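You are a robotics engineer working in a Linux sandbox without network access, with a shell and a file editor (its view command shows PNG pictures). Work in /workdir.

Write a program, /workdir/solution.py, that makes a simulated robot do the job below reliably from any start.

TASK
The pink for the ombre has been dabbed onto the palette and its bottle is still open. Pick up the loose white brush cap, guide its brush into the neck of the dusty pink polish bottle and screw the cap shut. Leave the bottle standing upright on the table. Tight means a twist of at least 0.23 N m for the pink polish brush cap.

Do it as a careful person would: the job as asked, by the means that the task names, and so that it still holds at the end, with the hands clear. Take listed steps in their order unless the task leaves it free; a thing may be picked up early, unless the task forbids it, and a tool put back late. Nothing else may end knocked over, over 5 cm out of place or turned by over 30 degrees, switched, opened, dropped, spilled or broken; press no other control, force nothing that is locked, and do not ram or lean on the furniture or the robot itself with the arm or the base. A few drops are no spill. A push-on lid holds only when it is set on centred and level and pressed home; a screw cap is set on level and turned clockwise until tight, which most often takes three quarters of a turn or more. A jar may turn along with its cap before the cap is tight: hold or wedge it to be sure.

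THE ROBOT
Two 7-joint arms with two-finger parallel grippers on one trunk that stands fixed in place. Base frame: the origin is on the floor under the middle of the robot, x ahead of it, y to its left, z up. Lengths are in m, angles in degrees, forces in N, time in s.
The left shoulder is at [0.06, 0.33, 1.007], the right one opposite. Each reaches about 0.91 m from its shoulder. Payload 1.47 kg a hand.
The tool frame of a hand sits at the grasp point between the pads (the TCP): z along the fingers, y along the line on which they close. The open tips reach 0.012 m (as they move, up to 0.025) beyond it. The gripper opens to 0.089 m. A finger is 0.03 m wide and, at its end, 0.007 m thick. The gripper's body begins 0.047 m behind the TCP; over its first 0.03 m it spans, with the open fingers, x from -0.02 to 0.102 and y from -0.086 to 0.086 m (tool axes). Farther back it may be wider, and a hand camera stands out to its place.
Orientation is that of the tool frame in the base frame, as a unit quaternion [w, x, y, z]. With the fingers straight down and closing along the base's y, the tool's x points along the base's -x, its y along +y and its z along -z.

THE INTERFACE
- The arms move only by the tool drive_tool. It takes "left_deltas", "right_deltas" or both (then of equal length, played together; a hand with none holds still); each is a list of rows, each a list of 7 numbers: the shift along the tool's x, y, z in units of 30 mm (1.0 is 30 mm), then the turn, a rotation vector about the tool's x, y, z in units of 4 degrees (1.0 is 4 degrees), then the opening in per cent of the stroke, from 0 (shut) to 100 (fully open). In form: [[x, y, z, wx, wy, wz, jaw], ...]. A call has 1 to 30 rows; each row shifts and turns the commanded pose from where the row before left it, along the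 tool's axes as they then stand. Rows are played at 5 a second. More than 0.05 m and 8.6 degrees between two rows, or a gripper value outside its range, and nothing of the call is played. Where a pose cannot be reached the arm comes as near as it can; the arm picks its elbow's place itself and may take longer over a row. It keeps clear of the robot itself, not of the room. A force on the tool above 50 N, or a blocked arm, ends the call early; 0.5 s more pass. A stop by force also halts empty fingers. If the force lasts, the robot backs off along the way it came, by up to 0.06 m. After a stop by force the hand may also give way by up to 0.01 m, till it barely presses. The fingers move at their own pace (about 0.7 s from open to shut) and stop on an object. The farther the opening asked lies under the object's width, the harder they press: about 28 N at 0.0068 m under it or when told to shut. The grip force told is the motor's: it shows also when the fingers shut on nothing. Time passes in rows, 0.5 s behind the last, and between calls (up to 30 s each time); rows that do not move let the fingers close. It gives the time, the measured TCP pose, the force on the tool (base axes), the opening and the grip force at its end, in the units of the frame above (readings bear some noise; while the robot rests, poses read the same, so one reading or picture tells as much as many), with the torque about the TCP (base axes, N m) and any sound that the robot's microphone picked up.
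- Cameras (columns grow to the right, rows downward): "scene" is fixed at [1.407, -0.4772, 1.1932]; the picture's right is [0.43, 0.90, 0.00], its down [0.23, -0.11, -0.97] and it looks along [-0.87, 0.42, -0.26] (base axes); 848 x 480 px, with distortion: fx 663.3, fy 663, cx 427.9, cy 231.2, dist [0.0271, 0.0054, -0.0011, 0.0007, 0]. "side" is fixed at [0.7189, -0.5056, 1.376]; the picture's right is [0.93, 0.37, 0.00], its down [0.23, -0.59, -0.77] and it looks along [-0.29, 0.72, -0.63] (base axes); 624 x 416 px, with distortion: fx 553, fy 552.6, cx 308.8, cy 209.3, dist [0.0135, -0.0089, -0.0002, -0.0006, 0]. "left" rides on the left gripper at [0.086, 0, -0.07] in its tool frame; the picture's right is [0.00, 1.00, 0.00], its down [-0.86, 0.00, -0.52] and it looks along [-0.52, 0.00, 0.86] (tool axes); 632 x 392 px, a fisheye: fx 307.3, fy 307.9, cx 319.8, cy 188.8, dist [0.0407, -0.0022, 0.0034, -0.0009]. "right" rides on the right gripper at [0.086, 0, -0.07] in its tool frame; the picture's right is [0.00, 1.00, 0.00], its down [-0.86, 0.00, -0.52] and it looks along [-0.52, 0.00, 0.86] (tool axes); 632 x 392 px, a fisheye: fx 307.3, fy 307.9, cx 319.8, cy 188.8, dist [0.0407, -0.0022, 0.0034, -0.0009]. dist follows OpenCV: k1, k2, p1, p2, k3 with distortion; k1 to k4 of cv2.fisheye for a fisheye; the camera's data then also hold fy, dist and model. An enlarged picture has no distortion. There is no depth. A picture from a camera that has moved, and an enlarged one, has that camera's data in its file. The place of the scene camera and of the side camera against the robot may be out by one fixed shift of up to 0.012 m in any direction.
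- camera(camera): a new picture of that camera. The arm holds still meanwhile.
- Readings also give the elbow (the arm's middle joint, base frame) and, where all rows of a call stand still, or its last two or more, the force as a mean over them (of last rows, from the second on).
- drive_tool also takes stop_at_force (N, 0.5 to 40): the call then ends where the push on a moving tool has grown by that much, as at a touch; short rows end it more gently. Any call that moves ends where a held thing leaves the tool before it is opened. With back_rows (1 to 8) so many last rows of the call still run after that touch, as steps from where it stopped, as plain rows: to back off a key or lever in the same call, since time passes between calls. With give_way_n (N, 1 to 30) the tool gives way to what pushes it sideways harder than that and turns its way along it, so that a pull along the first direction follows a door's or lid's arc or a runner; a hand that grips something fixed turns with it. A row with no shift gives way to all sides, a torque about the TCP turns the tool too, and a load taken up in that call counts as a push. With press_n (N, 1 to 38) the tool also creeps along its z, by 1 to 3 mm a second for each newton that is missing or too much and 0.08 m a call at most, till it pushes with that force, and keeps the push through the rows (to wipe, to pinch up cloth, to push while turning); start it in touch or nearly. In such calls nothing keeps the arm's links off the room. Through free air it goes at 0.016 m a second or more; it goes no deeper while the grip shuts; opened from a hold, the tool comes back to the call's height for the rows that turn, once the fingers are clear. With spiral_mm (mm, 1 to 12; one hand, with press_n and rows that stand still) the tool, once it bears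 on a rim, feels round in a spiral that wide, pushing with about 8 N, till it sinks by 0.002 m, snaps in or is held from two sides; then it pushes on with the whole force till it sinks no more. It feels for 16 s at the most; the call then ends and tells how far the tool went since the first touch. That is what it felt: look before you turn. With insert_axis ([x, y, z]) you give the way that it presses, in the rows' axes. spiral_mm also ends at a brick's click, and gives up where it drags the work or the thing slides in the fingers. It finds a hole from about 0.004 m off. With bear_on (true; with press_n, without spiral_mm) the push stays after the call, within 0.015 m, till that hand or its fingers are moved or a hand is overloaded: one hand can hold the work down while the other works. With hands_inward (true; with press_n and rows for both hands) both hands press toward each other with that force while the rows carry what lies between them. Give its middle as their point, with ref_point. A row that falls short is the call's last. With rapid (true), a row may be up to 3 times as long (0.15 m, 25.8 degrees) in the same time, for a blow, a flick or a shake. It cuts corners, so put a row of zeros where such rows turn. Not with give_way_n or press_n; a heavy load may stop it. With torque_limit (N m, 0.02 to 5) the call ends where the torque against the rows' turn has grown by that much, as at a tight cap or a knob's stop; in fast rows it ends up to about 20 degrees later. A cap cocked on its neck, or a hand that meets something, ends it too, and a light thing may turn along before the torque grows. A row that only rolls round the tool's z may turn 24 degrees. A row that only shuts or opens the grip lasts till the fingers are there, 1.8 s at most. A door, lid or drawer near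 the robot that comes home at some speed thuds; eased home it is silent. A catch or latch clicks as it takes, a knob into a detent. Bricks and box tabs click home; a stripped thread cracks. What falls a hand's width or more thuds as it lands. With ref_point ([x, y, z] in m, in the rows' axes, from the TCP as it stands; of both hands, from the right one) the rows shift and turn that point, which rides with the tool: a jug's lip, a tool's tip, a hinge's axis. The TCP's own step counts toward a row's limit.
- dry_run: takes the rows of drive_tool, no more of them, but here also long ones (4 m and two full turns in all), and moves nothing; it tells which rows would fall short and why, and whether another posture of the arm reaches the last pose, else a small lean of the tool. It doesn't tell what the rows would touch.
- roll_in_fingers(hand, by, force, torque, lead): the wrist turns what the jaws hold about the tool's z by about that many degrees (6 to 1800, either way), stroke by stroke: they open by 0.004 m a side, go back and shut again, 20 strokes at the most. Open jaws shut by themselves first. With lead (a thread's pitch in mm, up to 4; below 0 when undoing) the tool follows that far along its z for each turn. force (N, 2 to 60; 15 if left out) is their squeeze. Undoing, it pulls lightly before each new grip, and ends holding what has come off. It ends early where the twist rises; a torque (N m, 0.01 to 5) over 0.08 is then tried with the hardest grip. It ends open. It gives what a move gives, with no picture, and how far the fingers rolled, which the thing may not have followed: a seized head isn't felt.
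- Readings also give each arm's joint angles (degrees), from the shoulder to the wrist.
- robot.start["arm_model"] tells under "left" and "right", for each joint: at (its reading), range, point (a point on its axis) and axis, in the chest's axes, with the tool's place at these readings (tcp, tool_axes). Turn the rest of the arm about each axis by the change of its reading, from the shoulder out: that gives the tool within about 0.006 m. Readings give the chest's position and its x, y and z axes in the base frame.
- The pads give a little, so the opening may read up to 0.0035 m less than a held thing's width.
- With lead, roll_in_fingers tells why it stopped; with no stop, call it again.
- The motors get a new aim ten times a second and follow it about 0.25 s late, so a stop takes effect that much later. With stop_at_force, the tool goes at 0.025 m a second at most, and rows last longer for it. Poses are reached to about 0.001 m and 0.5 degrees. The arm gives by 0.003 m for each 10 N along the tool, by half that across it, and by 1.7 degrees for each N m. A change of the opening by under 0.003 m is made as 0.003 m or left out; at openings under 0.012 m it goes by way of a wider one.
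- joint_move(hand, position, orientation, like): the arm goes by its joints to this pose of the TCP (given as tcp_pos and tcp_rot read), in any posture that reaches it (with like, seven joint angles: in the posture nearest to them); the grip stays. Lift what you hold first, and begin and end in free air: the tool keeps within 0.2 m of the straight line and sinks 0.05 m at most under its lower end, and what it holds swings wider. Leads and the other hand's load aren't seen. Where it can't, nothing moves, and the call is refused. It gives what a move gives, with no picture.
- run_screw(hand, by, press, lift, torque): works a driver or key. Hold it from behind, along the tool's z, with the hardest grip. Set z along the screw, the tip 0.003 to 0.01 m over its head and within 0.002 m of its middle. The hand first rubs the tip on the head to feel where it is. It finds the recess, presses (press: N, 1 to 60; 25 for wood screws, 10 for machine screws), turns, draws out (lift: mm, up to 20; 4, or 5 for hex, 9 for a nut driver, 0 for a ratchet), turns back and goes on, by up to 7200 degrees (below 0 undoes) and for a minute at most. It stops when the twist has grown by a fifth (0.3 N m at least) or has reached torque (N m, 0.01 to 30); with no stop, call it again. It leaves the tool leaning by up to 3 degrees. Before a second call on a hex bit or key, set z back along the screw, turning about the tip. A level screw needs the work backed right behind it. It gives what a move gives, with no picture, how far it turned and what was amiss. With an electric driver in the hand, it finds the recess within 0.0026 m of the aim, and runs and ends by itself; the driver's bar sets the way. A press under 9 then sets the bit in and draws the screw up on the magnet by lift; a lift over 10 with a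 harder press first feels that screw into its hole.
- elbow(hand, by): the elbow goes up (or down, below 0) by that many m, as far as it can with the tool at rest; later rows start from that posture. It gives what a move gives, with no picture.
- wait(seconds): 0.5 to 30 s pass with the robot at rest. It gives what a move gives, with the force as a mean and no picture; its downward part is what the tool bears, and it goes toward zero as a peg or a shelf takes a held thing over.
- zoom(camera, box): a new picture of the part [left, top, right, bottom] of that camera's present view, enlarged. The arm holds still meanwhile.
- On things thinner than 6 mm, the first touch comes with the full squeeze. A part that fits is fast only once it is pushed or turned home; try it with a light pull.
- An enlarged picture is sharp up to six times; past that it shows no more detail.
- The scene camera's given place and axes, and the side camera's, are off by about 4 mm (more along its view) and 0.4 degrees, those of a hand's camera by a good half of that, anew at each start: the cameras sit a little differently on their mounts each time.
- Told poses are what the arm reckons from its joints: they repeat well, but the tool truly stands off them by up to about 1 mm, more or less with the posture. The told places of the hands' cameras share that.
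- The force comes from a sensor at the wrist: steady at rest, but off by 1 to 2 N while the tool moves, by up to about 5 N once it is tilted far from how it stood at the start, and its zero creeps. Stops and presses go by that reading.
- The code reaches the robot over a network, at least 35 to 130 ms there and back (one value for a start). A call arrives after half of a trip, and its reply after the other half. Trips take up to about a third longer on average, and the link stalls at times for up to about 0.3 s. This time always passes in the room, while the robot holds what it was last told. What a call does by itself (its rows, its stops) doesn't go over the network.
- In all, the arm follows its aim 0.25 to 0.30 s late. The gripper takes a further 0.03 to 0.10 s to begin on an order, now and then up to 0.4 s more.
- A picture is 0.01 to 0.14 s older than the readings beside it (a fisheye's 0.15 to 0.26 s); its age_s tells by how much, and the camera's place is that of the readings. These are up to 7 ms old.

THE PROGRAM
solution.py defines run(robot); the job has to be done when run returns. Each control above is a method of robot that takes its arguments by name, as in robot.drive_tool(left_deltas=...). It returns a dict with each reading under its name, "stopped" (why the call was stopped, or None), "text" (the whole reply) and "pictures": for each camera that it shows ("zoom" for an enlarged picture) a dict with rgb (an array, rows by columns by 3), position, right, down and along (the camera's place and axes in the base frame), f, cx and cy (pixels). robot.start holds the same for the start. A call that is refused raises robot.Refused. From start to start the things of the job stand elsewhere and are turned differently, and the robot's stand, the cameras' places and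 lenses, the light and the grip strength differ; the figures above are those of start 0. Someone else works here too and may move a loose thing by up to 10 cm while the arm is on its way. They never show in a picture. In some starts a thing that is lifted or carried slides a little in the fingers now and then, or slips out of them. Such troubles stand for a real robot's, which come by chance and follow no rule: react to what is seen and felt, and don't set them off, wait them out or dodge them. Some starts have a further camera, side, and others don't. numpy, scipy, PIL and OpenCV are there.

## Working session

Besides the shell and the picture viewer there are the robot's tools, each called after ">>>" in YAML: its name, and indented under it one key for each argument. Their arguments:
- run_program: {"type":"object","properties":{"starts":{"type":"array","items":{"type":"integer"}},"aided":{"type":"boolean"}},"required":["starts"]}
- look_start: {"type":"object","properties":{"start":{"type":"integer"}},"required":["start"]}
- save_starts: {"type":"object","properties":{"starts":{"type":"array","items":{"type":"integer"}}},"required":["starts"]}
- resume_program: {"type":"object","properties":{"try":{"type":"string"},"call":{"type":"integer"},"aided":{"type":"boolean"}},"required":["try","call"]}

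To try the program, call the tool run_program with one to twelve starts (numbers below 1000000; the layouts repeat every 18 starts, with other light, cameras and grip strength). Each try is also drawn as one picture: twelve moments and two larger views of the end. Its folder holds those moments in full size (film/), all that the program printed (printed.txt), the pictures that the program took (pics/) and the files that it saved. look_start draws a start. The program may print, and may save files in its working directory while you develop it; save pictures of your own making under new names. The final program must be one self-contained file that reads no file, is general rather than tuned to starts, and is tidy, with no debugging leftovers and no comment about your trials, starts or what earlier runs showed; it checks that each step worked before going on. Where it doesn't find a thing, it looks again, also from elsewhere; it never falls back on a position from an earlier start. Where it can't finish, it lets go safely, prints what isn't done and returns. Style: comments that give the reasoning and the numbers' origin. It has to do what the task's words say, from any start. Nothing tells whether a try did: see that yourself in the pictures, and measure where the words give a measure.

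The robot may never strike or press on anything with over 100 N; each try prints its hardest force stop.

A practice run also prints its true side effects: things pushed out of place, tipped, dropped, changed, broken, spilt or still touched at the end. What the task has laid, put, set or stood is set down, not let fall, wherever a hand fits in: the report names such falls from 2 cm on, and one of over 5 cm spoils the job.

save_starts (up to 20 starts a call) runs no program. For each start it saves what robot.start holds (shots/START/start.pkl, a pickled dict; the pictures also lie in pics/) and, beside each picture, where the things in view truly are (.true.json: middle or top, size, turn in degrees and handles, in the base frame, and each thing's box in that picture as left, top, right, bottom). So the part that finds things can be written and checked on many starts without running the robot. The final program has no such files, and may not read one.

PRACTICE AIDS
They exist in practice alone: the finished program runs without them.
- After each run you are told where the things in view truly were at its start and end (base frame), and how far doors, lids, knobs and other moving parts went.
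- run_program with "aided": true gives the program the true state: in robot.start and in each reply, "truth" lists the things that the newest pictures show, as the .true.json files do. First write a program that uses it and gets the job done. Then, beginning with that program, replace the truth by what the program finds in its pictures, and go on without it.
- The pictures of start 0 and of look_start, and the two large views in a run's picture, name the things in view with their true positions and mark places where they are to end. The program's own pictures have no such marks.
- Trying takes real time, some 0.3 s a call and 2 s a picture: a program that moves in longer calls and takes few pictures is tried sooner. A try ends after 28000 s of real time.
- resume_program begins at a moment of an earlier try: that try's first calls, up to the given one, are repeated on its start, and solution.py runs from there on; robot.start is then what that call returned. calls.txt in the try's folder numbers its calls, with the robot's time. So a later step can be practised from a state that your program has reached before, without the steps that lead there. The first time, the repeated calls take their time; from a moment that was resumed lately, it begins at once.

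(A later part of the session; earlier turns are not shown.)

```bash
cd /workdir
python3 dev/sum.py 021 | cut -c1-330
```

```text
021_start20 t=239.8 g=27 carry_bottle=2
    misfit [0.7, 2.2, 3.5] depth [(-1.8, 4.7)] went [[-1.8, 1.6, -6.6]] Frange [4.3 4.4 1.3] early max 0.06 peak 0.419 ['480 0.41883525560225204 2'] [] []
021_start25 t=396.5 g=28 take_bottle=3 straddle=3 carry_bottle=2 search_cap=3 grab_cap=5 lay_cap_handy=2 recover=2
    misfit [1.0, 2.3, 2.3] depth [(6.2, 5.9)] went [[-0.1, 0.8, 0.0]] Frange [2.7 2.6 1.7] early max 0.07 peak 0.427 ['459 0.42727098516952483 2'] [] ['the right hand lost what it held']
021_start29 t=242.9 g=28 carry_bottle=2
    misfit [0.3, 1.7, 3.8] depth [(-0.6, 6.2)] went [[-0.6, 3.1, -6.6]] Frange [4.2 4.4 1.2] early max 0.05 peak 0.367 ['471 0.3666446132345009 2'] [] []
021_start30 t=268.5 g=28 carry_bottle=2 search_cap=2 grab_cap=2 recover=1
    misfit [0.2, 1.9, 2.1] depth [(10.9, 11.0)] went [[-0.1, 1.6, -0.2]] Frange [3.5 2.5 1. ] early max 0.13 peak 0.333 ['453 0.33342014002934867 2'] [] ['the right hand lost what it held']
021_start32 t=226.6 g=24 carry_bottle=2
    misfit [1.0, 1.4, 2.0] depth [(0.1, 6.8)] went [[-1.3, 2.2, -6.6]] Frange [5.6 2.8 0.7] early max 0.04 peak 0.368 ['453 0.36433507904314927 2'] [] []
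021_start38 t=253.5 g=28 carry_bottle=2 search_cap=2 grab_cap=2 recover=1
    misfit [0.7, 2.1, 3.3] depth [(1.0, 7.7)] went [[-0.5, 2.7, -6.5]] Frange [3.8 3.4 1.3] early max 0.07 peak 0.41 ['462 0.4104582738215484 2'] [] ['the right hand lost what it held']
021_start41 t=213.9 g=28 
    misfit [0.9, 1.2, 1.7] depth [(5.7, 6.2)] went [[-0.1, 1.5, -0.2]] Frange [2.9 2.3 2.2] early max 0.06 peak 0.349 ['453 0.3416852204666356 2'] [] []
021_start46 t=225.2 g=28 
    misfit [0.8, 1.9, 3.0] depth [(9.7, 9.7)] went [[0.3, 1.3, 0.0]] Frange [3.5 2.2 1.5] early max 0.08 peak 0.401 ['456 0.40057687647276363 2'] [] []
021_start49 t=237.8 g=28 carry_bottle=2
    misfit [0.7, 1.8, 2.3] depth [(0.5, 7.0)] went [[-0.1, 3.1, -6.6]] Frange [4.1 3.6 0.5] early max 0.05 peak 0.399 ['465 0.39948121804717485 2'] [] []
021_start55 t=218.9 g=28 carry_bottle=2
    misfit [0.8, 1.9, 2.4] depth [(0.7, 7.4)] went [[-0.7, 1.6, -6.6]] Frange [3.4 2.7 0.6] early max 0.06 peak 0.323 ['444 0.3109167322055645 2'] [] []
```

```bash
cd /workdir; cat dev/main.py | sed -n 1,420p
```

```text
"""Screw the loose white brush cap onto the open pink polish bottle.

The left hand holds the bottle low on its body, standing on the table. The right
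hand takes the lying cap at a slant, rolls half a turn so that the brush hangs
down, aims it with both hand cameras, sets the cap on and turns it in strokes
about the bottle's axis. The left wrist's sensor, which is at rest, reads the twist.

Lengths are in m, angles in degrees, forces in N, all in the base frame.
"""
from collections import namedtuple
from contextlib import suppress
from itertools import product

import cv2
import numpy as np
from scipy.optimize import least_squares, minimize
from scipy.spatial.transform import Rotation

UP = np.array([0.0, 0.0, 1.0])

# The things' shapes, measured in enlarged pictures.
BOTTLE_HEIGHT = 0.055
BOTTLE_WIDTH = 0.033
BOTTLE_PROFILE = ((0.001, 0.0145), (0.004, 0.0156), (0.029, 0.0156), (0.036, 0.0147),  # (height,
                  (0.039, 0.0135), (0.042, 0.0100), (0.044, 0.0058), (0.053, 0.0058))  # pink radius)
MOUTH_RADIUS = 0.0045
CAP_RADIUS = 0.0118
CAP_TOP = 0.0675        # from the brush's tip to the cap's closed end
CAP_RIM = 0.0345        # from the brush's tip to the cap's rim
BRISTLES = 0.0137       # the pink end of the brush; a black ferrule of 7 mm follows it
TIP_RADIUS = 0.0015
RIM_HEIGHT = 0.0465     # of the cap's rim over the table, where the thread begins
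CLOSED_RIM = 0.0432     # and where it ends, a turn and a quarter later
PITCH = (RIM_HEIGHT - CLOSED_RIM) / 1.25

# The gripper. Its fingers swing on links, so their tips advance as they shut.
STROKE = 0.089
HALF_FINGER = 0.015
SHOULDERS = {"left": np.array([0.06, 0.33]), "right": np.array([0.06, -0.33])}

# A hand's attitude is a heading (where the fingers point, seen from above; 0 is ahead, 90 to
# the left) and a dip below the level. A slant is a heading less the bearing from the shoulder.
HOLD_SLANT, HOLD_DIP = -30, 25  # flat, yet the gripper's body clears the table
PICK_DIP, HANG_DIP = 40, 50     # a cap taken lying hangs straight down after half a roll
STROKE_FROM, STROKE_TO = 83, 35  # slants: beyond the first the arm is at its end, under the second
#                                  the wrist is nearly straight and the hands come close
WORK_SPOT = np.array([0.63, 0.04])  # as far from the table's edge as both arms work well

TIGHT = 0.23      # N m, from the task
SEAT_TWIST = 0.1  # four times the sensor's noise of 0.025; down to its seat the cap runs free
TWIST_AIM = 0.30  # three times that noise over TIGHT; from about 0.35 on the bottle turns in the pads


class Trouble(Exception):
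    """A step did not work out; the text says which."""


class Slipped(Trouble):
    """What a hand held has left its fingers."""


# ---------------------------------------------------------------- geometry

def unit(vector):
    return vector / np.linalg.norm(vector)


def turned(axis, degrees):
    return Rotation.from_rotvec(np.asarray(axis) * np.radians(degrees)).as_matrix()


def level(heading):
    return np.array([np.cos(np.radians(heading)), np.sin(np.radians(heading)), 0.0])


def heading_of(vector):
    return np.degrees(np.arctan2(vector[1], vector[0]))


def wrapped(degrees):
    return (degrees + 180) % 360 - 180


def flat_distance(a, b):
    return np.linalg.norm(a[:2] - b[:2])


def attitude(heading, dip, camera_up=True):
    """Tool axes (as columns) with the pads side by side and the camera above or below."""
    cos, sin = np.cos(np.radians(dip)), np.sin(np.radians(dip))
    z = level(heading) * cos - UP * sin
    x = (UP * cos + level(heading) * sin) * (1 if camera_up else -1)
    return np.column_stack([x, np.cross(z, x), z])


def tip_reach(opening):
    """How far the tips lie beyond the TCP: 12 mm when open, 25 mm when shut."""
    return np.sqrt(0.0547 ** 2 - (0.035 - (STROKE - opening) / 2) ** 2) - 0.030


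def low_corner(opening):
    """The fingers' corner that is nearest the table while the camera is up (tool axes)."""
    return np.array([-HALF_FINGER, 0.0, tip_reach(opening)])


def circle(radius, count):
    angles = np.linspace(0, 2 * np.pi, count, endpoint=False)
    return radius * np.column_stack([np.cos(angles), np.sin(angles), np.zeros(count)])


def meeting_point(lines):
    """The point nearest to all (origin, direction) lines, and how far it misses them."""
    across = [np.eye(3) - np.outer(d, d) for _, d in lines]
    point = np.linalg.solve(sum(across), sum(a @ o for a, (o, _) in zip(across, lines)))
    return point, max(np.linalg.norm(a @ (point - o)) for a, (o, _) in zip(across, lines))


BOTTLE_SKIN = np.vstack([circle(radius, 36) + height * UP for height, radius in BOTTLE_PROFILE])


# ---------------------------------------------------------------- pictures

class View:
    """A picture with its camera's model and its colours freed of the camera's cast."""

    def __init__(self, picture):
        self.position = np.asarray(picture["position"], float)
        self.axes = np.array([unit(np.asarray(picture[k], float)) for k in ("right", "down", "along")])
        self.focal = np.array([picture["f"], picture.get("fy", picture["f"])])
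        self.centre = np.array([picture["cx"], picture["cy"]])
        self.dist = np.asarray(picture.get("dist", np.zeros(5)), float)
        self.fisheye = picture.get("model") == "fisheye"
        self.size = np.array(picture["rgb"].shape[1::-1])
        # Table, walls and robot are white or grey, so the brighter part of any picture is neutral.
        rgb = cv2.GaussianBlur(picture["rgb"].astype(np.float32), (0, 0), 0.8)
        pixels = rgb[::4, ::4].reshape(-1, 3)
        unclipped = pixels[pixels.max(axis=1) < 250]
        pixels = unclipped if len(unclipped) > len(pixels) / 10 else pixels
        bright = pixels.min(axis=1)
        white = np.median(pixels[bright >= np.percentile(bright, 60)], axis=0)
        red, green, blue = np.moveaxis(rgb / np.maximum(white, 1), 2, 0)
        self.brightness = green
        # The polish reads 0.12 to 0.2 here, anything grey under 0.03. Its blue lies a little
        # over its green, which parts it from wood, brass and copper.
        self.redness = (red - green) / (red + green + 0.1)
        self.blueness = (blue - green) / (red + green + 0.1)

    def project(self, points):
        local = (np.atleast_2d(points) - self.position) @ self.axes.T
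        if self.fisheye:
            radius = np.hypot(local[:, 0], local[:, 1]) + 1e-12
            angle = np.arctan2(radius, local[:, 2])
            flat = local[:, :2] * (angle * np.polyval([*self.dist[::-1], 1], angle ** 2) / radius)[:, None]
        else:
            flat = cv2.projectPoints(local, np.zeros(3), np.zeros(3), np.eye(3), self.dist)[0][:, 0]
        return self.centre + self.focal * flat

    def rays(self, pixels):
        flat = (np.atleast_2d(pixels) - self.centre) / self.focal
        if self.fisheye:
            radius = angle = np.linalg.norm(flat, axis=1) + 1e-12
            for _ in range(10):
                angle = radius / np.polyval([*self.dist[::-1], 1], angle ** 2)
            local = np.column_stack([flat * (np.sin(angle) / radius)[:, None], np.cos(angle)])
        else:
            flat = cv2.undistortPoints(flat[:, None], np.eye(3), self.dist)[:, 0]
            local = np.column_stack([flat, np.ones(len(flat))])
        return (local / np.linalg.norm(local, axis=1, keepdims=True)) @ self.axes

    def on_plane(self, pixels, point, normal):
        rays = self.rays(pixels)
        return self.position + rays * ((point - self.position) @ normal / (rays @ normal))[:, None]

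    def sample(self, image, points):
        """The image's values where these points appear; 0 outside of it."""
        at = self.project(points).astype(np.float32)
        return cv2.remap(image, at[None], None, cv2.INTER_LINEAR)[0]

    def pink_blobs(self, least=25):
        """The pixels of each pink patch, highlights filled in, that the frame doesn't cut."""
        mask = ((self.redness > 0.07) & (self.blueness > -0.01)).astype(np.uint8)
        mask = cv2.morphologyEx(mask, cv2.MORPH_CLOSE, np.ones((3, 3), np.uint8))
        for outline in cv2.findContours(mask, cv2.RETR_EXTERNAL, cv2.CHAIN_APPROX_SIMPLE)[0]:
            corner, extent = np.reshape(cv2.boundingRect(outline), (2, 2))
            if cv2.contourArea(outline) < least or corner.min() < 1 or (corner + extent >= self.size).any():
                continue
            patch = np.zeros(extent[::-1], np.uint8)
            cv2.drawContours(patch, [outline - corner], -1, 1, cv2.FILLED)
            pixels = np.argwhere(patch)[:, ::-1] + corner
            if 0.085 < np.median(self.redness[pixels[:, 1], pixels[:, 0]]) < 0.26:  # redder: another polish
                yield pixels


def bottles_in(view):
    """The foot of each pink patch that has the upright bottle's shape, best match first.

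    The patch's width gives the range and its upper end the height. Its lower end only serves
    as a check, since glass seen from above mirrors the table and loses its colour.
    """
    found = []
    for pixels in view.pink_blobs(least=60):
        rays = view.rays(pixels)
        ahead = unit(rays.mean(axis=0))
        side = unit(np.cross(ahead, UP))
        frame = np.array([side, np.cross(side, ahead)])
        seen = rays @ frame.T / (rays @ ahead)[:, None]
        low, high = seen.min(axis=0), seen.max(axis=0)
        width = high[0] - low[0] + 0.5 / view.focal[0]
        distance, shift = 2 * BOTTLE_PROFILE[1][1] / width, np.zeros(2)
        if not 0.06 < distance < 2.0:
            continue
        for _ in range(5):
            foot = view.position + distance * (ahead + shift @ frame) - 0.03 * UP
            skin = foot + BOTTLE_SKIN - view.position
            model = skin @ frame.T / (skin @ ahead)[:, None]
            shift += [(low[0] + high[0] - model[:, 0].min() - model[:, 0].max()) / 2, high[1] - model[:, 1].max()]
            distance *= np.ptp(model[:, 0]) / width
        hull = cv2.convexHull(view.project(foot + BOTTLE_SKIN).astype(np.float32))
        filled = len(pixels) / cv2.contourArea(hull)
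        tall = (high[1] - low[1]) / np.ptp(model[:, 1])
        body = np.vstack([foot + height * UP + across * side
                          for height in (0.024, 0.030, 0.036) for across in (-0.010, -0.005, 0, 0.005, 0.010)])
        pink = np.mean(view.sample(view.redness, body) > 0.07)
        in_reach = 0.3 < foot[0] < 1.0 and abs(foot[1]) < 0.55 and 0.55 < foot[2] < 0.95
        if in_reach and 0.6 < filled < 1.1 and 0.7 < tall < 1.15 and pink > 0.75:
            found.append((abs(filled - 0.88) + abs(tall - 0.95), foot))
    return [foot for _, foot in sorted(found, key=lambda entry: entry[0])]


def bottle_in_any(views):
    """The bottle's foot by the most cameras that agree on it, or None."""
    middle = 0.03 * UP
    sightings = [(view, foot + middle) for view in views for foot in bottles_in(view)]
    best, votes = None, 0
    for view, point in sightings:
        lines = {view: (view.position, unit(point - view.position))}
        for other, guess in sightings:
            line = (other.position, unit(guess - other.position))
            if other in lines or abs(line[1] @ lines[view][1]) > 0.98:
                continue
            # The fixed cameras may be 12 mm out, and a range from a few pixels' width by a fifth.
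            crossing, miss = meeting_point([lines[view], line])
            if miss < 0.015 and all(np.linalg.norm(crossing - p) < 0.2 * np.linalg.norm(p - v.position)
                                    for v, p in ((view, point), (other, guess))):
                lines[other] = line
        if len(lines) > votes:
            votes = len(lines)
            best = (meeting_point(list(lines.values()))[0] if votes > 1 else point) - middle
    return best


def closed_bottles_in(view, table):
    """The foot of each pink patch that looks like the closed bottle, upright, from above.

    The cap may hide all of the pink but a crescent of the shoulder. Its notch is the cap's rim.
    """
    for pixels in view.pink_blobs(least=60):
        points = view.on_plane(pixels, (table + CLOSED_RIM) * UP, UP)
        away = level(heading_of(points.mean(axis=0) - view.position))
        side = np.cross(away, UP)
        middle = ((points @ side).min() + (points @ side).max()) / 2
        across, along = points @ side - middle, points @ away
        notch, *horns = (along[part].max(initial=-np.inf)
                         for part in (np.abs(across) < 0.002, across < -0.008, across > 0.008))
        if 0.024 < np.ptp(across) < 0.035 and 0.002 < min(horns) - notch < 0.02:
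            yield middle * side + (notch + CAP_RADIUS) * away + table * UP


def mouth_in(view, foot):
    """The middle of the bottle's mouth, seen from above, or None if it does not lie open.

    The lip looks pink and the wall just inside of it grey, so the mouth is the level circle
    of about the known size across which the redness falls most.
    """
    guess = foot + BOTTLE_HEIGHT * UP
    outer, inner = circle(MOUTH_RADIUS + 0.0002, 60), circle(MOUTH_RADIUS - 0.0002, 60)
    basis = np.array([[1.0, 0, 0], [0, 1.0, 0], unit(guess - view.position)]) / 1000

    def flatness(millimetres):
        middle = guess + np.asarray(millimetres) @ basis
        fall = view.sample(view.redness, middle + outer) - view.sample(view.redness, middle + inner)
        return -np.clip(fall, -0.1, 0.1).mean()

    steps = np.arange(-4.5, 4.6, 0.3)
    start = min(product(steps, steps, (-4, 0, 4)), key=flatness)
    simplex = start + np.vstack([np.zeros(3), np.diag([0.2, 0.2, 2.0])])
    fit = minimize(flatness, start, method="Nelder-Mead", options={"initial_simplex": simplex, "xatol": 0.01})
    return view.on_plane(view.project(guess + fit.x @ basis), guess, UP)[0] if fit.fun < -0.04 else None


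def neck_in(view, foot):
    """A point of the neck's middle line, from a view from the side, or None.

    Only its bearing from the camera is measured; it is put at the range of the expected foot.
    """
    side = unit(np.cross(foot - view.position, UP))
    across, middles = np.arange(-0.012, 0.012, 0.0001), []
    for height in np.arange(0.045, 0.057, 0.0005):
        pink = across[view.sample(view.redness, foot + height * UP + np.outer(across, side)) > 0.06]
        if len(pink) and 0.0108 < np.ptp(pink) < 0.0142:  # the neck's width, with and without its thread
            middles.append((pink.min() + pink.max()) / 2)
    return foot + 0.05 * UP + np.median(middles) * side if len(middles) >= 5 else None


def streaks_in(view, point, normal):
    """Each pink patch of the bristles' size in a plane: (middle, direction, its ends' distances)."""
    for pixels in view.pink_blobs():
        points = view.on_plane(pixels, point, normal)
        middle = points.mean(axis=0)
        directions = np.linalg.svd(points - middle, full_matrices=False)[2]
        along, across = ((points - middle) @ directions[:2].T).T
        if 0.7 * BRISTLES < np.ptp(along) < 1.4 * BRISTLES and np.ptp(across) < 0.45 * np.ptp(along):
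            yield middle, directions[0], along.max()
            yield middle, -directions[0], -along.min()


def lying_cap_in(view, table):
    """The tip of the lying cap's brush and the way it points, or None.

    The white cap hardly shows on the white table. Its pink bristles do, and the black ferrule
    behind them tells them from other pink things and tells which end is which.
    """
    best, most = None, 0.25
    for middle, way, end in streaks_in(view, (table + CAP_RADIUS) * UP, UP):
        tip, side = middle + end * way, np.cross(way, UP)

        def shade(near, far, across):
            line = tip - np.outer(np.linspace(near, far, 6), way) + across * side
            return np.median(view.sample(view.brightness, line))

        ferrule, stem = shade(0.0155, 0.0195, 0), shade(0.024, 0.031, 0)
        around = min(shade(0.0155, 0.0195, 0.004), shade(0.0155, 0.0195, -0.004), stem)
        body = tip - np.outer(np.linspace(CAP_RIM + 0.004, CAP_TOP - 0.004, 8), way)
        white = np.median(np.abs(view.sample(view.redness, body))) < 0.04 \
            and np.median(view.sample(view.brightness, body)) > 0.45
        contrast = 1 - ferrule / max(around, 0.01)
        if white and contrast > most:
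            best, most = (tip, way), contrast
    return best


def held_brush_in(view, tip, way):
    """The brush near where it is expected: the middle of its round end and its direction, or None.

    Both lie in a plane through the expected brush, so only their look from the camera counts.
    """
    normal = unit(np.cross(np.cross(way, tip - view.position), way))
    slant = abs(unit(tip - view.position) @ normal)  # seen aslant, the round end's outline reaches farther
    found = [(middle + (end - TIP_RADIUS / slant) * direction, direction)
             for middle, direction, end in streaks_in(view, tip, normal) if direction @ way > 0.8]
    found = [entry for entry in found if np.linalg.norm(entry[0] - tip) < 0.02]
    return min(found, key=lambda entry: np.linalg.norm(entry[0] - tip), default=None)


Look = namedtuple("Look", "position rotation left_eye left_brush right_eye right_brush neck")


def reckon(looks, mouth_seen, tip, way, table):
    """Fit the brush in the right hand (tool axes) and the mouth (base frame) to all looks.

    Each camera's place is out by some 2 mm, as much as the brush may miss by, so those errors
    are fitted too. Every term is divided by its likely error. Gives tip, way, mouth and misfit.
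    """
    def sideways(point, eye, seen):
        return np.cross(point - eye, unit(seen))

    def misfits(x):
        end, direction, mouth, left_error, right_error = x[:3], unit(x[3:6]), x[6:9], x[9:12], x[12:15]
        eye = looks[0].left_eye
        terms = [left_error / 0.003, right_error / 0.002, [(np.linalg.norm(x[3:6]) - 1) / 0.01],
                 (end - tip) / 0.02, (direction - way) / 0.3,
                 [end[1] / 0.001, direction[1] / 0.02],  # the pads hold the cap in their middle plane
                 [(mouth[2] - table - BOTTLE_HEIGHT) / 0.0015],
                 (mouth - mouth_seen) / 0.005,
                 sideways(mouth, eye + left_error, mouth_seen - eye) / 0.0001]
        for look, wobble in zip(looks, x[15:].reshape(-1, 3)):
            # The tool stands a little off its reading, differently in each posture. The aim
            # starts from the last one, so that one sets the frame.
            terms.append(wobble / (0.00005 if look is looks[-1] else 0.0004))
            point = look.position + wobble + look.rotation @ end
            right_eye = look.right_eye + wobble + look.rotation @ right_error
            for told, true, (seen, line) in ((look.left_eye, look.left_eye + left_error, look.left_brush),
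                                             (look.right_eye, right_eye, look.right_brush)):
                terms.append(sideways(point, true, seen - told) / 0.0002)
                terms.append([unit(np.cross(seen - told, line)) @ look.rotation @ direction / 0.008])
            if look.neck is not None:
                terms.append([unit(np.cross(look.neck - look.right_eye, UP)) @ (mouth - right_eye) / 0.0002])
        return np.concatenate(terms)

    start = np.concatenate([tip - TIP_RADIUS * way, way, mouth_seen, np.zeros(6 + 3 * len(looks))])
    fit = least_squares(misfits, start, x_scale=0.001)
    way = unit(fit.x[3:6])
    return fit.x[:3] + TIP_RADIUS * way, way, fit.x[6:9], np.abs(fit.fun).max()


# ---------------------------------------------------------------- the arms

class Arm:
    """One arm. Rows move the commanded pose, so that is kept here beside the measured one."""

    def __init__(self, robot, readings, side):
        self.robot, self.readings, self.side = robot, readings, side
        self.aim = self.pose
        self.opening = min(self.read("gripper_width"), STROKE)
        self.holding = False
        self.lens = View(robot.start["pictures"][side])
        position, rotation = self.pose
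        self.mount = (self.lens.position - position) @ rotation, self.lens.axes @ rotation

    def read(self, name):
        value = self.readings[f"{self.side}_{name}"]
        return np.array(value, float) if np.ndim(value) else value

    @property
    def pose(self):
        w, x, y, z = self.read("tcp_rot")
        return self.read("tcp_pos"), Rotation.from_quat([x, y, z, w]).as_matrix()

    @property
    def camera_down(self):
```

```bash
cd /workdir; cat dev/main.py | sed -n 420,800p
```

```text
    def camera_down(self):
        return self.aim[1][2, 0] < -0.3

    def bearing(self, point):
        return heading_of(point[:2] - SHOULDERS[self.side])

    def rows(self, poses):
        """The argument whose rows lead from the commanded pose through these poses."""
        return {f"{self.side}_deltas": [
            [*map(float, (to - at) @ axes / 0.03),
             *map(float, Rotation.from_matrix(axes.T @ next_axes).as_rotvec(degrees=True) / 4),
             float(100 * self.opening / STROKE)]
            for (at, axes), (to, next_axes) in zip([self.aim, *poses], poses)]}

    def reaches(self, *poses):
        return "every row is in reach" in self.robot.dry_run(**self.rows(poses))["text"]

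    def follow(self, poses, **options):
        """Drive through the poses. Gives why that ended early, or None."""
        for first in range(0, len(poses), 30):
            part = poses[first:first + 30]
            reply = self.robot.drive_tool(**self.rows(part), **options)
            self.readings.update(reply)
            self.aim = self.pose if reply["stopped"] else part[-1]
            if self.holding and self.read("gripper_width") < 0.012:  # half of the cap's width
                self.holding = False
                raise Slipped(f"the {self.side} hand lost what it held")
            if reply["stopped"]:
                return reply["stopped"]
        return None

    def line(self, position, rotation, step, turn):
        """Poses along the straight way to a pose, at most a step and a turn apart."""
        at, axes = self.aim
        spin = np.zeros(3) if rotation is None else Rotation.from_matrix(axes.T @ rotation).as_rotvec(degrees=True)
        count = int(max(np.linalg.norm(position - at) / step, np.linalg.norm(spin) / turn)) + 1
        return [(at + (position - at) * part, axes @ turned(spin, part)) for part in np.arange(1, count + 1) / count]

    def go(self, position, rotation=None, step=0.025, turn=7):
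        """Move through free air; anything but arriving is trouble."""
        rotation = self.aim[1] if rotation is None else rotation
        for _ in range(2):  # the arm may lag where it has to swing its elbow
            stopped = self.follow(self.line(position, rotation, step, turn))
            if not stopped and np.linalg.norm(self.pose[0] - position) < 0.004:
                return
        if stopped or np.linalg.norm(self.pose[0] - position) > 0.015:
            raise Trouble(f"the {self.side} hand did not get to {np.round(position, 3)} ({stopped})")

    def shift(self, by, step=0.025):
        self.go(self.aim[0] + by, step=step)

    def feel(self, position, force=4, step=0.004):
        """Move slowly till something is touched; tells whether it was."""
        return bool(self.follow(self.line(position, None, step, turn=2), stop_at_force=force))

    def settle(self, position):
        """Poses are reached to a millimetre but read to a tenth, so correct by the reading."""
        for _ in range(3):
            error = position - self.pose[0]
            if np.linalg.norm(error) < 0.0004:
                break
            self.shift(0.7 * error)

    def swing(self, pivot, degrees, rise=0.0, turn=4):
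        """Turn the hand about the upright line through a point."""
        at, axes = self.aim
        count = int(np.ceil(abs(degrees) / turn))
        spins = [(turned(UP, degrees * part), rise * part) for part in np.arange(1, count + 1) / count]
        stopped = self.follow([(pivot + spin @ (at - pivot) + lift * UP, spin @ axes) for spin, lift in spins])
        if stopped:
            raise Trouble(f"the {self.side} hand could not turn ({stopped})")

    def open(self, opening):
        """Open the fingers. A hold on a fixed thing shifts the commanded pose, so that is taken anew."""
        self.opening, self.holding = opening, False
        self.follow([self.aim])
        self.rest()

    def shut(self, width):
        """Shut the fingers; tells whether they came to rest on a thing of that width."""
        self.opening = 0.0
        self.follow([self.aim])
        self.follow([self.aim] * 2)
        self.holding = abs(self.read("gripper_width") - width) < 0.0045
        return self.holding

    def rest(self):
        """Stand still in free air, where the measured pose is the commanded one, and take that anew."""
        self.follow([self.aim])
        self.aim = self.pose

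    def twist_about(self, pivot):
        """The moment on the tool about the upright line through a point."""
        return (self.read("moment") + np.cross(self.pose[0] - pivot, self.read("ft_force")))[2]

    def pixel_of(self, point):
        position, rotation = self.pose
        self.lens.position, self.lens.axes = position + rotation @ self.mount[0], self.mount[1] @ rotation.T
        return self.lens.project(point)[0]

    def zoom(self, middle, half):
        """An enlarged square of the camera's view, kept inside of its frame."""
        half = int(min(half, self.lens.size[1] / 2 - 1))
        x, y = (int(v) for v in np.clip(middle, half, self.lens.size - half - 1))
        reply = self.robot.zoom(camera=self.side, box=[x - half, y - half, x + half, y + half])
        return View(reply["pictures"]["zoom"])

    def look_at(self, point, radius):
        """An enlarged picture of what lies within a radius of the point."""
        middle = self.pixel_of(point)
        half = self.lens.focal[0] * np.arctan(radius / np.linalg.norm(point - self.lens.position))
        return self.zoom(middle, max(half, 50))  # 50: six times, the sharpest

    def scan(self, first):
        """The camera's whole view in enlarged, overlapping squares, from those near a point on."""
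        start = self.pixel_of(first)
        middles = [self.lens.size * part for part in product((0.18, 0.39, 0.61, 0.82), (0.3, 0.7))]
        for middle in [start, *sorted(middles, key=lambda middle: np.linalg.norm(middle - start))]:
            yield self.zoom(middle, 115)


# ---------------------------------------------------------------- the job

Grasp = namedtuple("Grasp", "arm heading dip sense")  # sense 1: the brush points ahead of the hand


class Job:
    # The bottle's axis crosses the left fingers' middle line 11 mm behind their tips and 21 mm
    # over the table: the pads span the body, and stay under the right hand's fingers.
    HOLD_POINT = np.array([0.0, 0.0, tip_reach(0.032) - 0.011])
    HOLD_HEIGHT = 0.021
    HOLD_OPENING = 0.06
    CAP_OPENING = 0.036  # 6 mm a side: a finger fits between the cap and what lies next to it
    CAP_GRIP = CAP_TOP - 0.012  # from the brush's tip to the middle of the pads' touch

    def __init__(self, robot):
        self.robot = robot
        self.readings = dict(robot.start)
        self.left, self.right = Arm(robot, self.readings, "left"), Arm(robot, self.readings, "right")
        self.foot = None            # where the bottle stands
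        self.table = None           # the height of its top, once that has been touched
        self.cap = None             # the lying cap as last seen: its brush's tip and the way that points
        self.cap_hint = None        # where it left the fingers
        self.brush = None           # tip and way of the held brush, in the right tool's axes
        self.on_neck = False        # the right hand is at the cap, whose brush is in the bottle
        self.capped = False         # the cap is on and tight

    # ---- the bottle

    def hold_heading(self, foot):
        return self.left.bearing(foot) + HOLD_SLANT

    def hold_pose(self, foot, back=0.0, above=0.0):
        heading = self.hold_heading(foot)
        rotation = attitude(heading, HOLD_DIP)
        point = foot + (self.HOLD_HEIGHT + above) * UP - back * level(heading)
        return point - rotation @ self.HOLD_POINT, rotation

    def foot_in_hand(self):
        position, rotation = self.left.pose
        return np.append((position + rotation @ self.HOLD_POINT)[:2], self.table)

    def work_place(self):
        """The bottle is closed where it stands if both arms have all their moves there."""
        handy = (flat_distance(self.foot, SHOULDERS["right"]) < 0.70
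                 and flat_distance(self.foot, SHOULDERS["left"]) < 0.76 and self.foot[1] > -0.1)
        return self.foot if handy else np.append(WORK_SPOT, self.table)

    def see_bottle(self, radius):
        """Look at the bottle's place with the left camera; gives the foot seen there, or None."""
        view = self.left.look_at(self.foot + 0.035 * UP, radius)
        feet = closed_bottles_in(view, self.table) if self.capped else bottles_in(view)
        if self.table is not None:  # its height gives a better range than the bottle's width
            feet = [view.on_plane(view.project(foot + 0.04 * UP), (self.table + 0.04) * UP, UP)[0] - 0.04 * UP
                    for foot in feet]
        return min(feet, key=lambda seen: np.linalg.norm(seen - self.foot), default=None)

    def search_bottle(self):
        """Look with every camera, and with the left hand's from further places."""
        for heading in (None, -45, -80, -15):
            if heading is not None:
                self.left.go(np.array([0.45, 0.2, 1.0]), attitude(heading, 30))
            foot = bottle_in_any([View(self.robot.camera(camera=name)["pictures"][name])
                                  for name in self.robot.start["pictures"]])
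            if foot is not None:
                return foot if self.table is None else np.append(foot[:2], self.table)
        raise Trouble("the pink bottle was not found")

    def take_bottle(self):
        """Close the left hand on the standing bottle. Every stage looks anew, as it may be moved."""
        left = self.left
        self.park(self.right)
        for _ in range(8):
            if self.foot is None:
                self.foot = self.search_bottle()
            left.opening = self.HOLD_OPENING
            left.go(*self.hold_pose(self.foot, back=0.09, above=0.13))
            seen = self.see_bottle(0.13)
            if seen is None:
                self.foot = self.search_bottle()
                continue
            self.foot = seen
            left.go(*self.hold_pose(self.foot, back=0.02, above=0.065))
            seen = self.see_bottle(0.045)
            if seen is not None and np.linalg.norm(seen - self.foot) < 0.025 and self.straddle(seen):
                return
            left.shift(0.07 * UP)
        raise Trouble("the left hand did not get hold of the bottle")

    def straddle(self, foot):
        """Lower the open fingers beside the bottle till they touch the table, then take it."""
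        left = self.left
        left.go(*self.hold_pose(foot, above=0.06))
        touched = left.feel(self.hold_pose(foot, above=-0.025)[0])
        position, rotation = left.pose
        table = (position + rotation @ low_corner(self.HOLD_OPENING))[2]
        if not touched or abs(table - foot[2]) > 0.012:  # that was not the table
            return False
        self.foot, self.table = np.append(foot[:2], table), table
        left.go(*self.hold_pose(self.foot))
        return self.close_on_bottle()

    def close_on_bottle(self):
        """With the bottle between the open fingers: centre them on it, shut them and check the width."""
        foot = self.see_bottle(0.04)
        if foot is None or np.linalg.norm(foot - self.foot) > 0.015:
            return False
        self.left.go(*self.hold_pose(foot), step=0.004)
        if self.left.shut(BOTTLE_WIDTH):
            self.foot = self.foot_in_hand()
        else:
            self.left.open(self.HOLD_OPENING)
        return self.left.holding

    def carry_bottle(self, place):
        """Carry the held bottle upright and low to a place, stand it there and open the fingers."""
        left = self.left
        try:
            left.shift(0.012 * UP, step=0.004)  # over the flat things on the table
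            left.go(*self.hold_pose(np.append(place[:2], self.table), above=0.012), step=0.012, turn=3)
            left.feel(left.aim[0] - 0.02 * UP, step=0.002)
        except Slipped:
            pass  # it now stands by the fingers, short of the place
        left.open(self.HOLD_OPENING)
        self.foot = self.foot_in_hand()

    def hold_bottle(self, place=None):
        """Have the left hand hold the bottle at a place, by default where it can be worked on."""
        for _ in range(4):
            if not self.left.holding:
                self.take_bottle()
            goal = self.work_place() if place is None else place
            if flat_distance(self.foot, goal) < 0.025:
                return
            self.carry_bottle(goal)  # letting go stands it flat, however it has slid in the fingers
            if not self.close_on_bottle():
                self.leave_bottle()
        raise Trouble("the bottle could not be carried")

    def leave_bottle(self):
        """Let go and draw the left hand back to where its camera overlooks the bottle."""
        left = self.left
        if left.pose[0][2] < self.table + 0.1:
            left.open(self.HOLD_OPENING)
            left.shift(0.02 * UP - 0.05 * level(self.hold_heading(self.foot)), step=0.01)
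            left.go(*self.hold_pose(self.foot, back=0.16, above=0.16))

    def find_mouth(self):
        return mouth_in(self.left.look_at(self.foot + BOTTLE_HEIGHT * UP, 0.016), self.foot)

    # ---- the lying cap

    def park(self, arm):
        """Put a hand on its own side, camera up, high over all that stands on the table."""
        sign = 1 if arm is self.right else -1
        place = np.array([0.56, -0.32 * sign, 0.97])
        arm.opening = self.CAP_OPENING
        if arm.read("joint angles")[6] > 0:  # the shortest turn might wind the last joint to its end
            arm.go(place, attitude(10 * sign, 80))
        arm.go(place, attitude(90 if arm is self.right else -60, PICK_DIP))

    def lookouts(self):
        """Go from one viewpoint to the next, giving the arm whose camera is there."""
        left, right = self.left, self.right
        self.park(right)
        yield right
        yield left
        for heading in (90, 45):
            right.go(self.foot - 0.16 * level(heading) + 0.17 * UP, attitude(heading, PICK_DIP))
            yield right
        self.park(right)
        self.leave_bottle()  # the cap may lie under that hand
        yield left
        self.park(left)
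        yield left
        for place, heading in (([0.55, -0.1, 0.97], 70), ([0.5, -0.5, 0.97], 60), ([0.5, -0.25, 0.97], 10)):
            right.go(np.array(place), attitude(heading, PICK_DIP))
            yield right

    def search_cap(self):
        first = np.append(WORK_SPOT + [0.05, -0.2], self.table) if self.cap_hint is None else self.cap_hint
        for arm in self.lookouts():
            for view in arm.scan(first):
                cap = lying_cap_in(view, self.table)
                if cap is not None:
                    return cap
        raise Trouble("the brush cap was not found")

    def cap_middle(self):
        return self.cap[0] - self.CAP_GRIP * self.cap[1]

    def grasp_pose(self, middle, heading, dip, above=0.0):
        """The pads' low corners go 2 mm over the table; the steeper the hand, the farther back they lie."""
        rotation = attitude(heading, dip)
        corner = middle - HALF_FINGER * (dip - 45) / 45 * level(heading)
        return np.append(corner[:2], self.table + 0.002 + above) - rotation @ low_corner(2 * CAP_RADIUS), rotation

    def grab_cap(self, arm, heading, dip, sense):
        """Take the lying cap, looking twice on the way down. Tells whether the hand holds it."""
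        skew = wrapped(heading - heading_of(sense * self.cap[1]))  # shutting turns the cap into line
        opening = arm.opening = self.CAP_OPENING + 0.0005 * abs(skew)

        def pose(above):
            return self.grasp_pose(self.cap_middle(), heading_of(sense * self.cap[1]) + skew, dip, above)

        for above, radius, allowed in ((0.09, 0.08, 0.03), (0.04, 0.045, 0.008)):
            arm.go(*pose(above))
            (tip, way), self.cap_hint = self.cap, self.cap_middle()
            self.cap = lying_cap_in(arm.look_at(tip - 0.03 * way, radius), self.table)
            if self.cap is None or np.linalg.norm(self.cap[0] - tip) > allowed or self.cap[1] @ way < 0.95:
                arm.shift((0.1 - above) * UP)
                return False
        arm.go(*pose(0.03))
        arm.feel(pose(0)[0])
        if np.linalg.norm(arm.pose[0] - pose(0)[0]) < 0.005 and arm.shut(2 * CAP_RADIUS):
            return True
        arm.open(opening)
        arm.shift(0.1 * UP)
        return False

    def hanging_grasps(self):
        """The right hand's grasps from which the brush can be hung, clear of the left hand."""
        middle = self.cap_middle()
        for skew in (0, -25):  # turned outward, the arm reaches 8 cm farther
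            heading = heading_of(self.cap[1]) + skew
            if (50 < heading < 125 and middle[1] < self.work_place()[1] - 0.055
                    and flat_distance(middle, self.foot) > 0.09
                    and self.right.reaches(*(self.grasp_pose(middle, heading, PICK_DIP, above) for above in (0.09, 0)))):
                yield Grasp(self.right, heading, PICK_DIP, 1)

    def laying_place(self):
        """A place to the bottle's right, at which the cap is easily taken."""
        return np.array([WORK_SPOT[0] - 0.01, min(self.foot[1], self.work_place()[1]) - 0.15, self.table])

    def laying_poses(self, grasp, final):
        """From over the cap, turning in two halves to the final heading, to over the laying place."""
        start, end = self.cap_middle(), self.laying_place()
        return [self.grasp_pose(start + part * (end - start), grasp.heading + part * (final - grasp.heading),
                                grasp.dip, above=0.07) for part in (0, 0.5, 1)]

    def laying_grasps(self):
        """Grasps of either hand that bring the cap to the laying place, each with its final heading.

        Best are those from straight above that can also turn the brush to the left. Failing
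        that the cap is only brought nearer, and turned in the next round.
        """
        middle = self.cap_middle()
        for turning, skew, dip, arm in product((True, False), (0, -25, 25), (90, 70, 55), (self.right, self.left)):
            for sense in (1, -1):
                slant = wrapped(heading_of(sense * self.cap[1]) + skew - arm.bearing(middle))
                grasp = Grasp(arm, arm.bearing(middle) + slant, dip, sense)
                final = 90 * sense if turning else grasp.heading
                if abs(slant) <= 90 and arm.reaches(*self.laying_poses(grasp, final)):
                    yield grasp, final

    def lay_cap_handy(self, failures):
        """Bring a cap that lies awkwardly to the laying place, with its brush pointing left."""
        if flat_distance(self.cap_middle(), self.foot) < 0.075:  # no room for the fingers' links
            y = self.cap_middle()[1]  # along the table's edge, never toward it
            self.hold_bottle(np.array([self.foot[0], y + np.copysign(0.1, self.foot[1] + 0.01 - y)]))
        self.leave_bottle()
```

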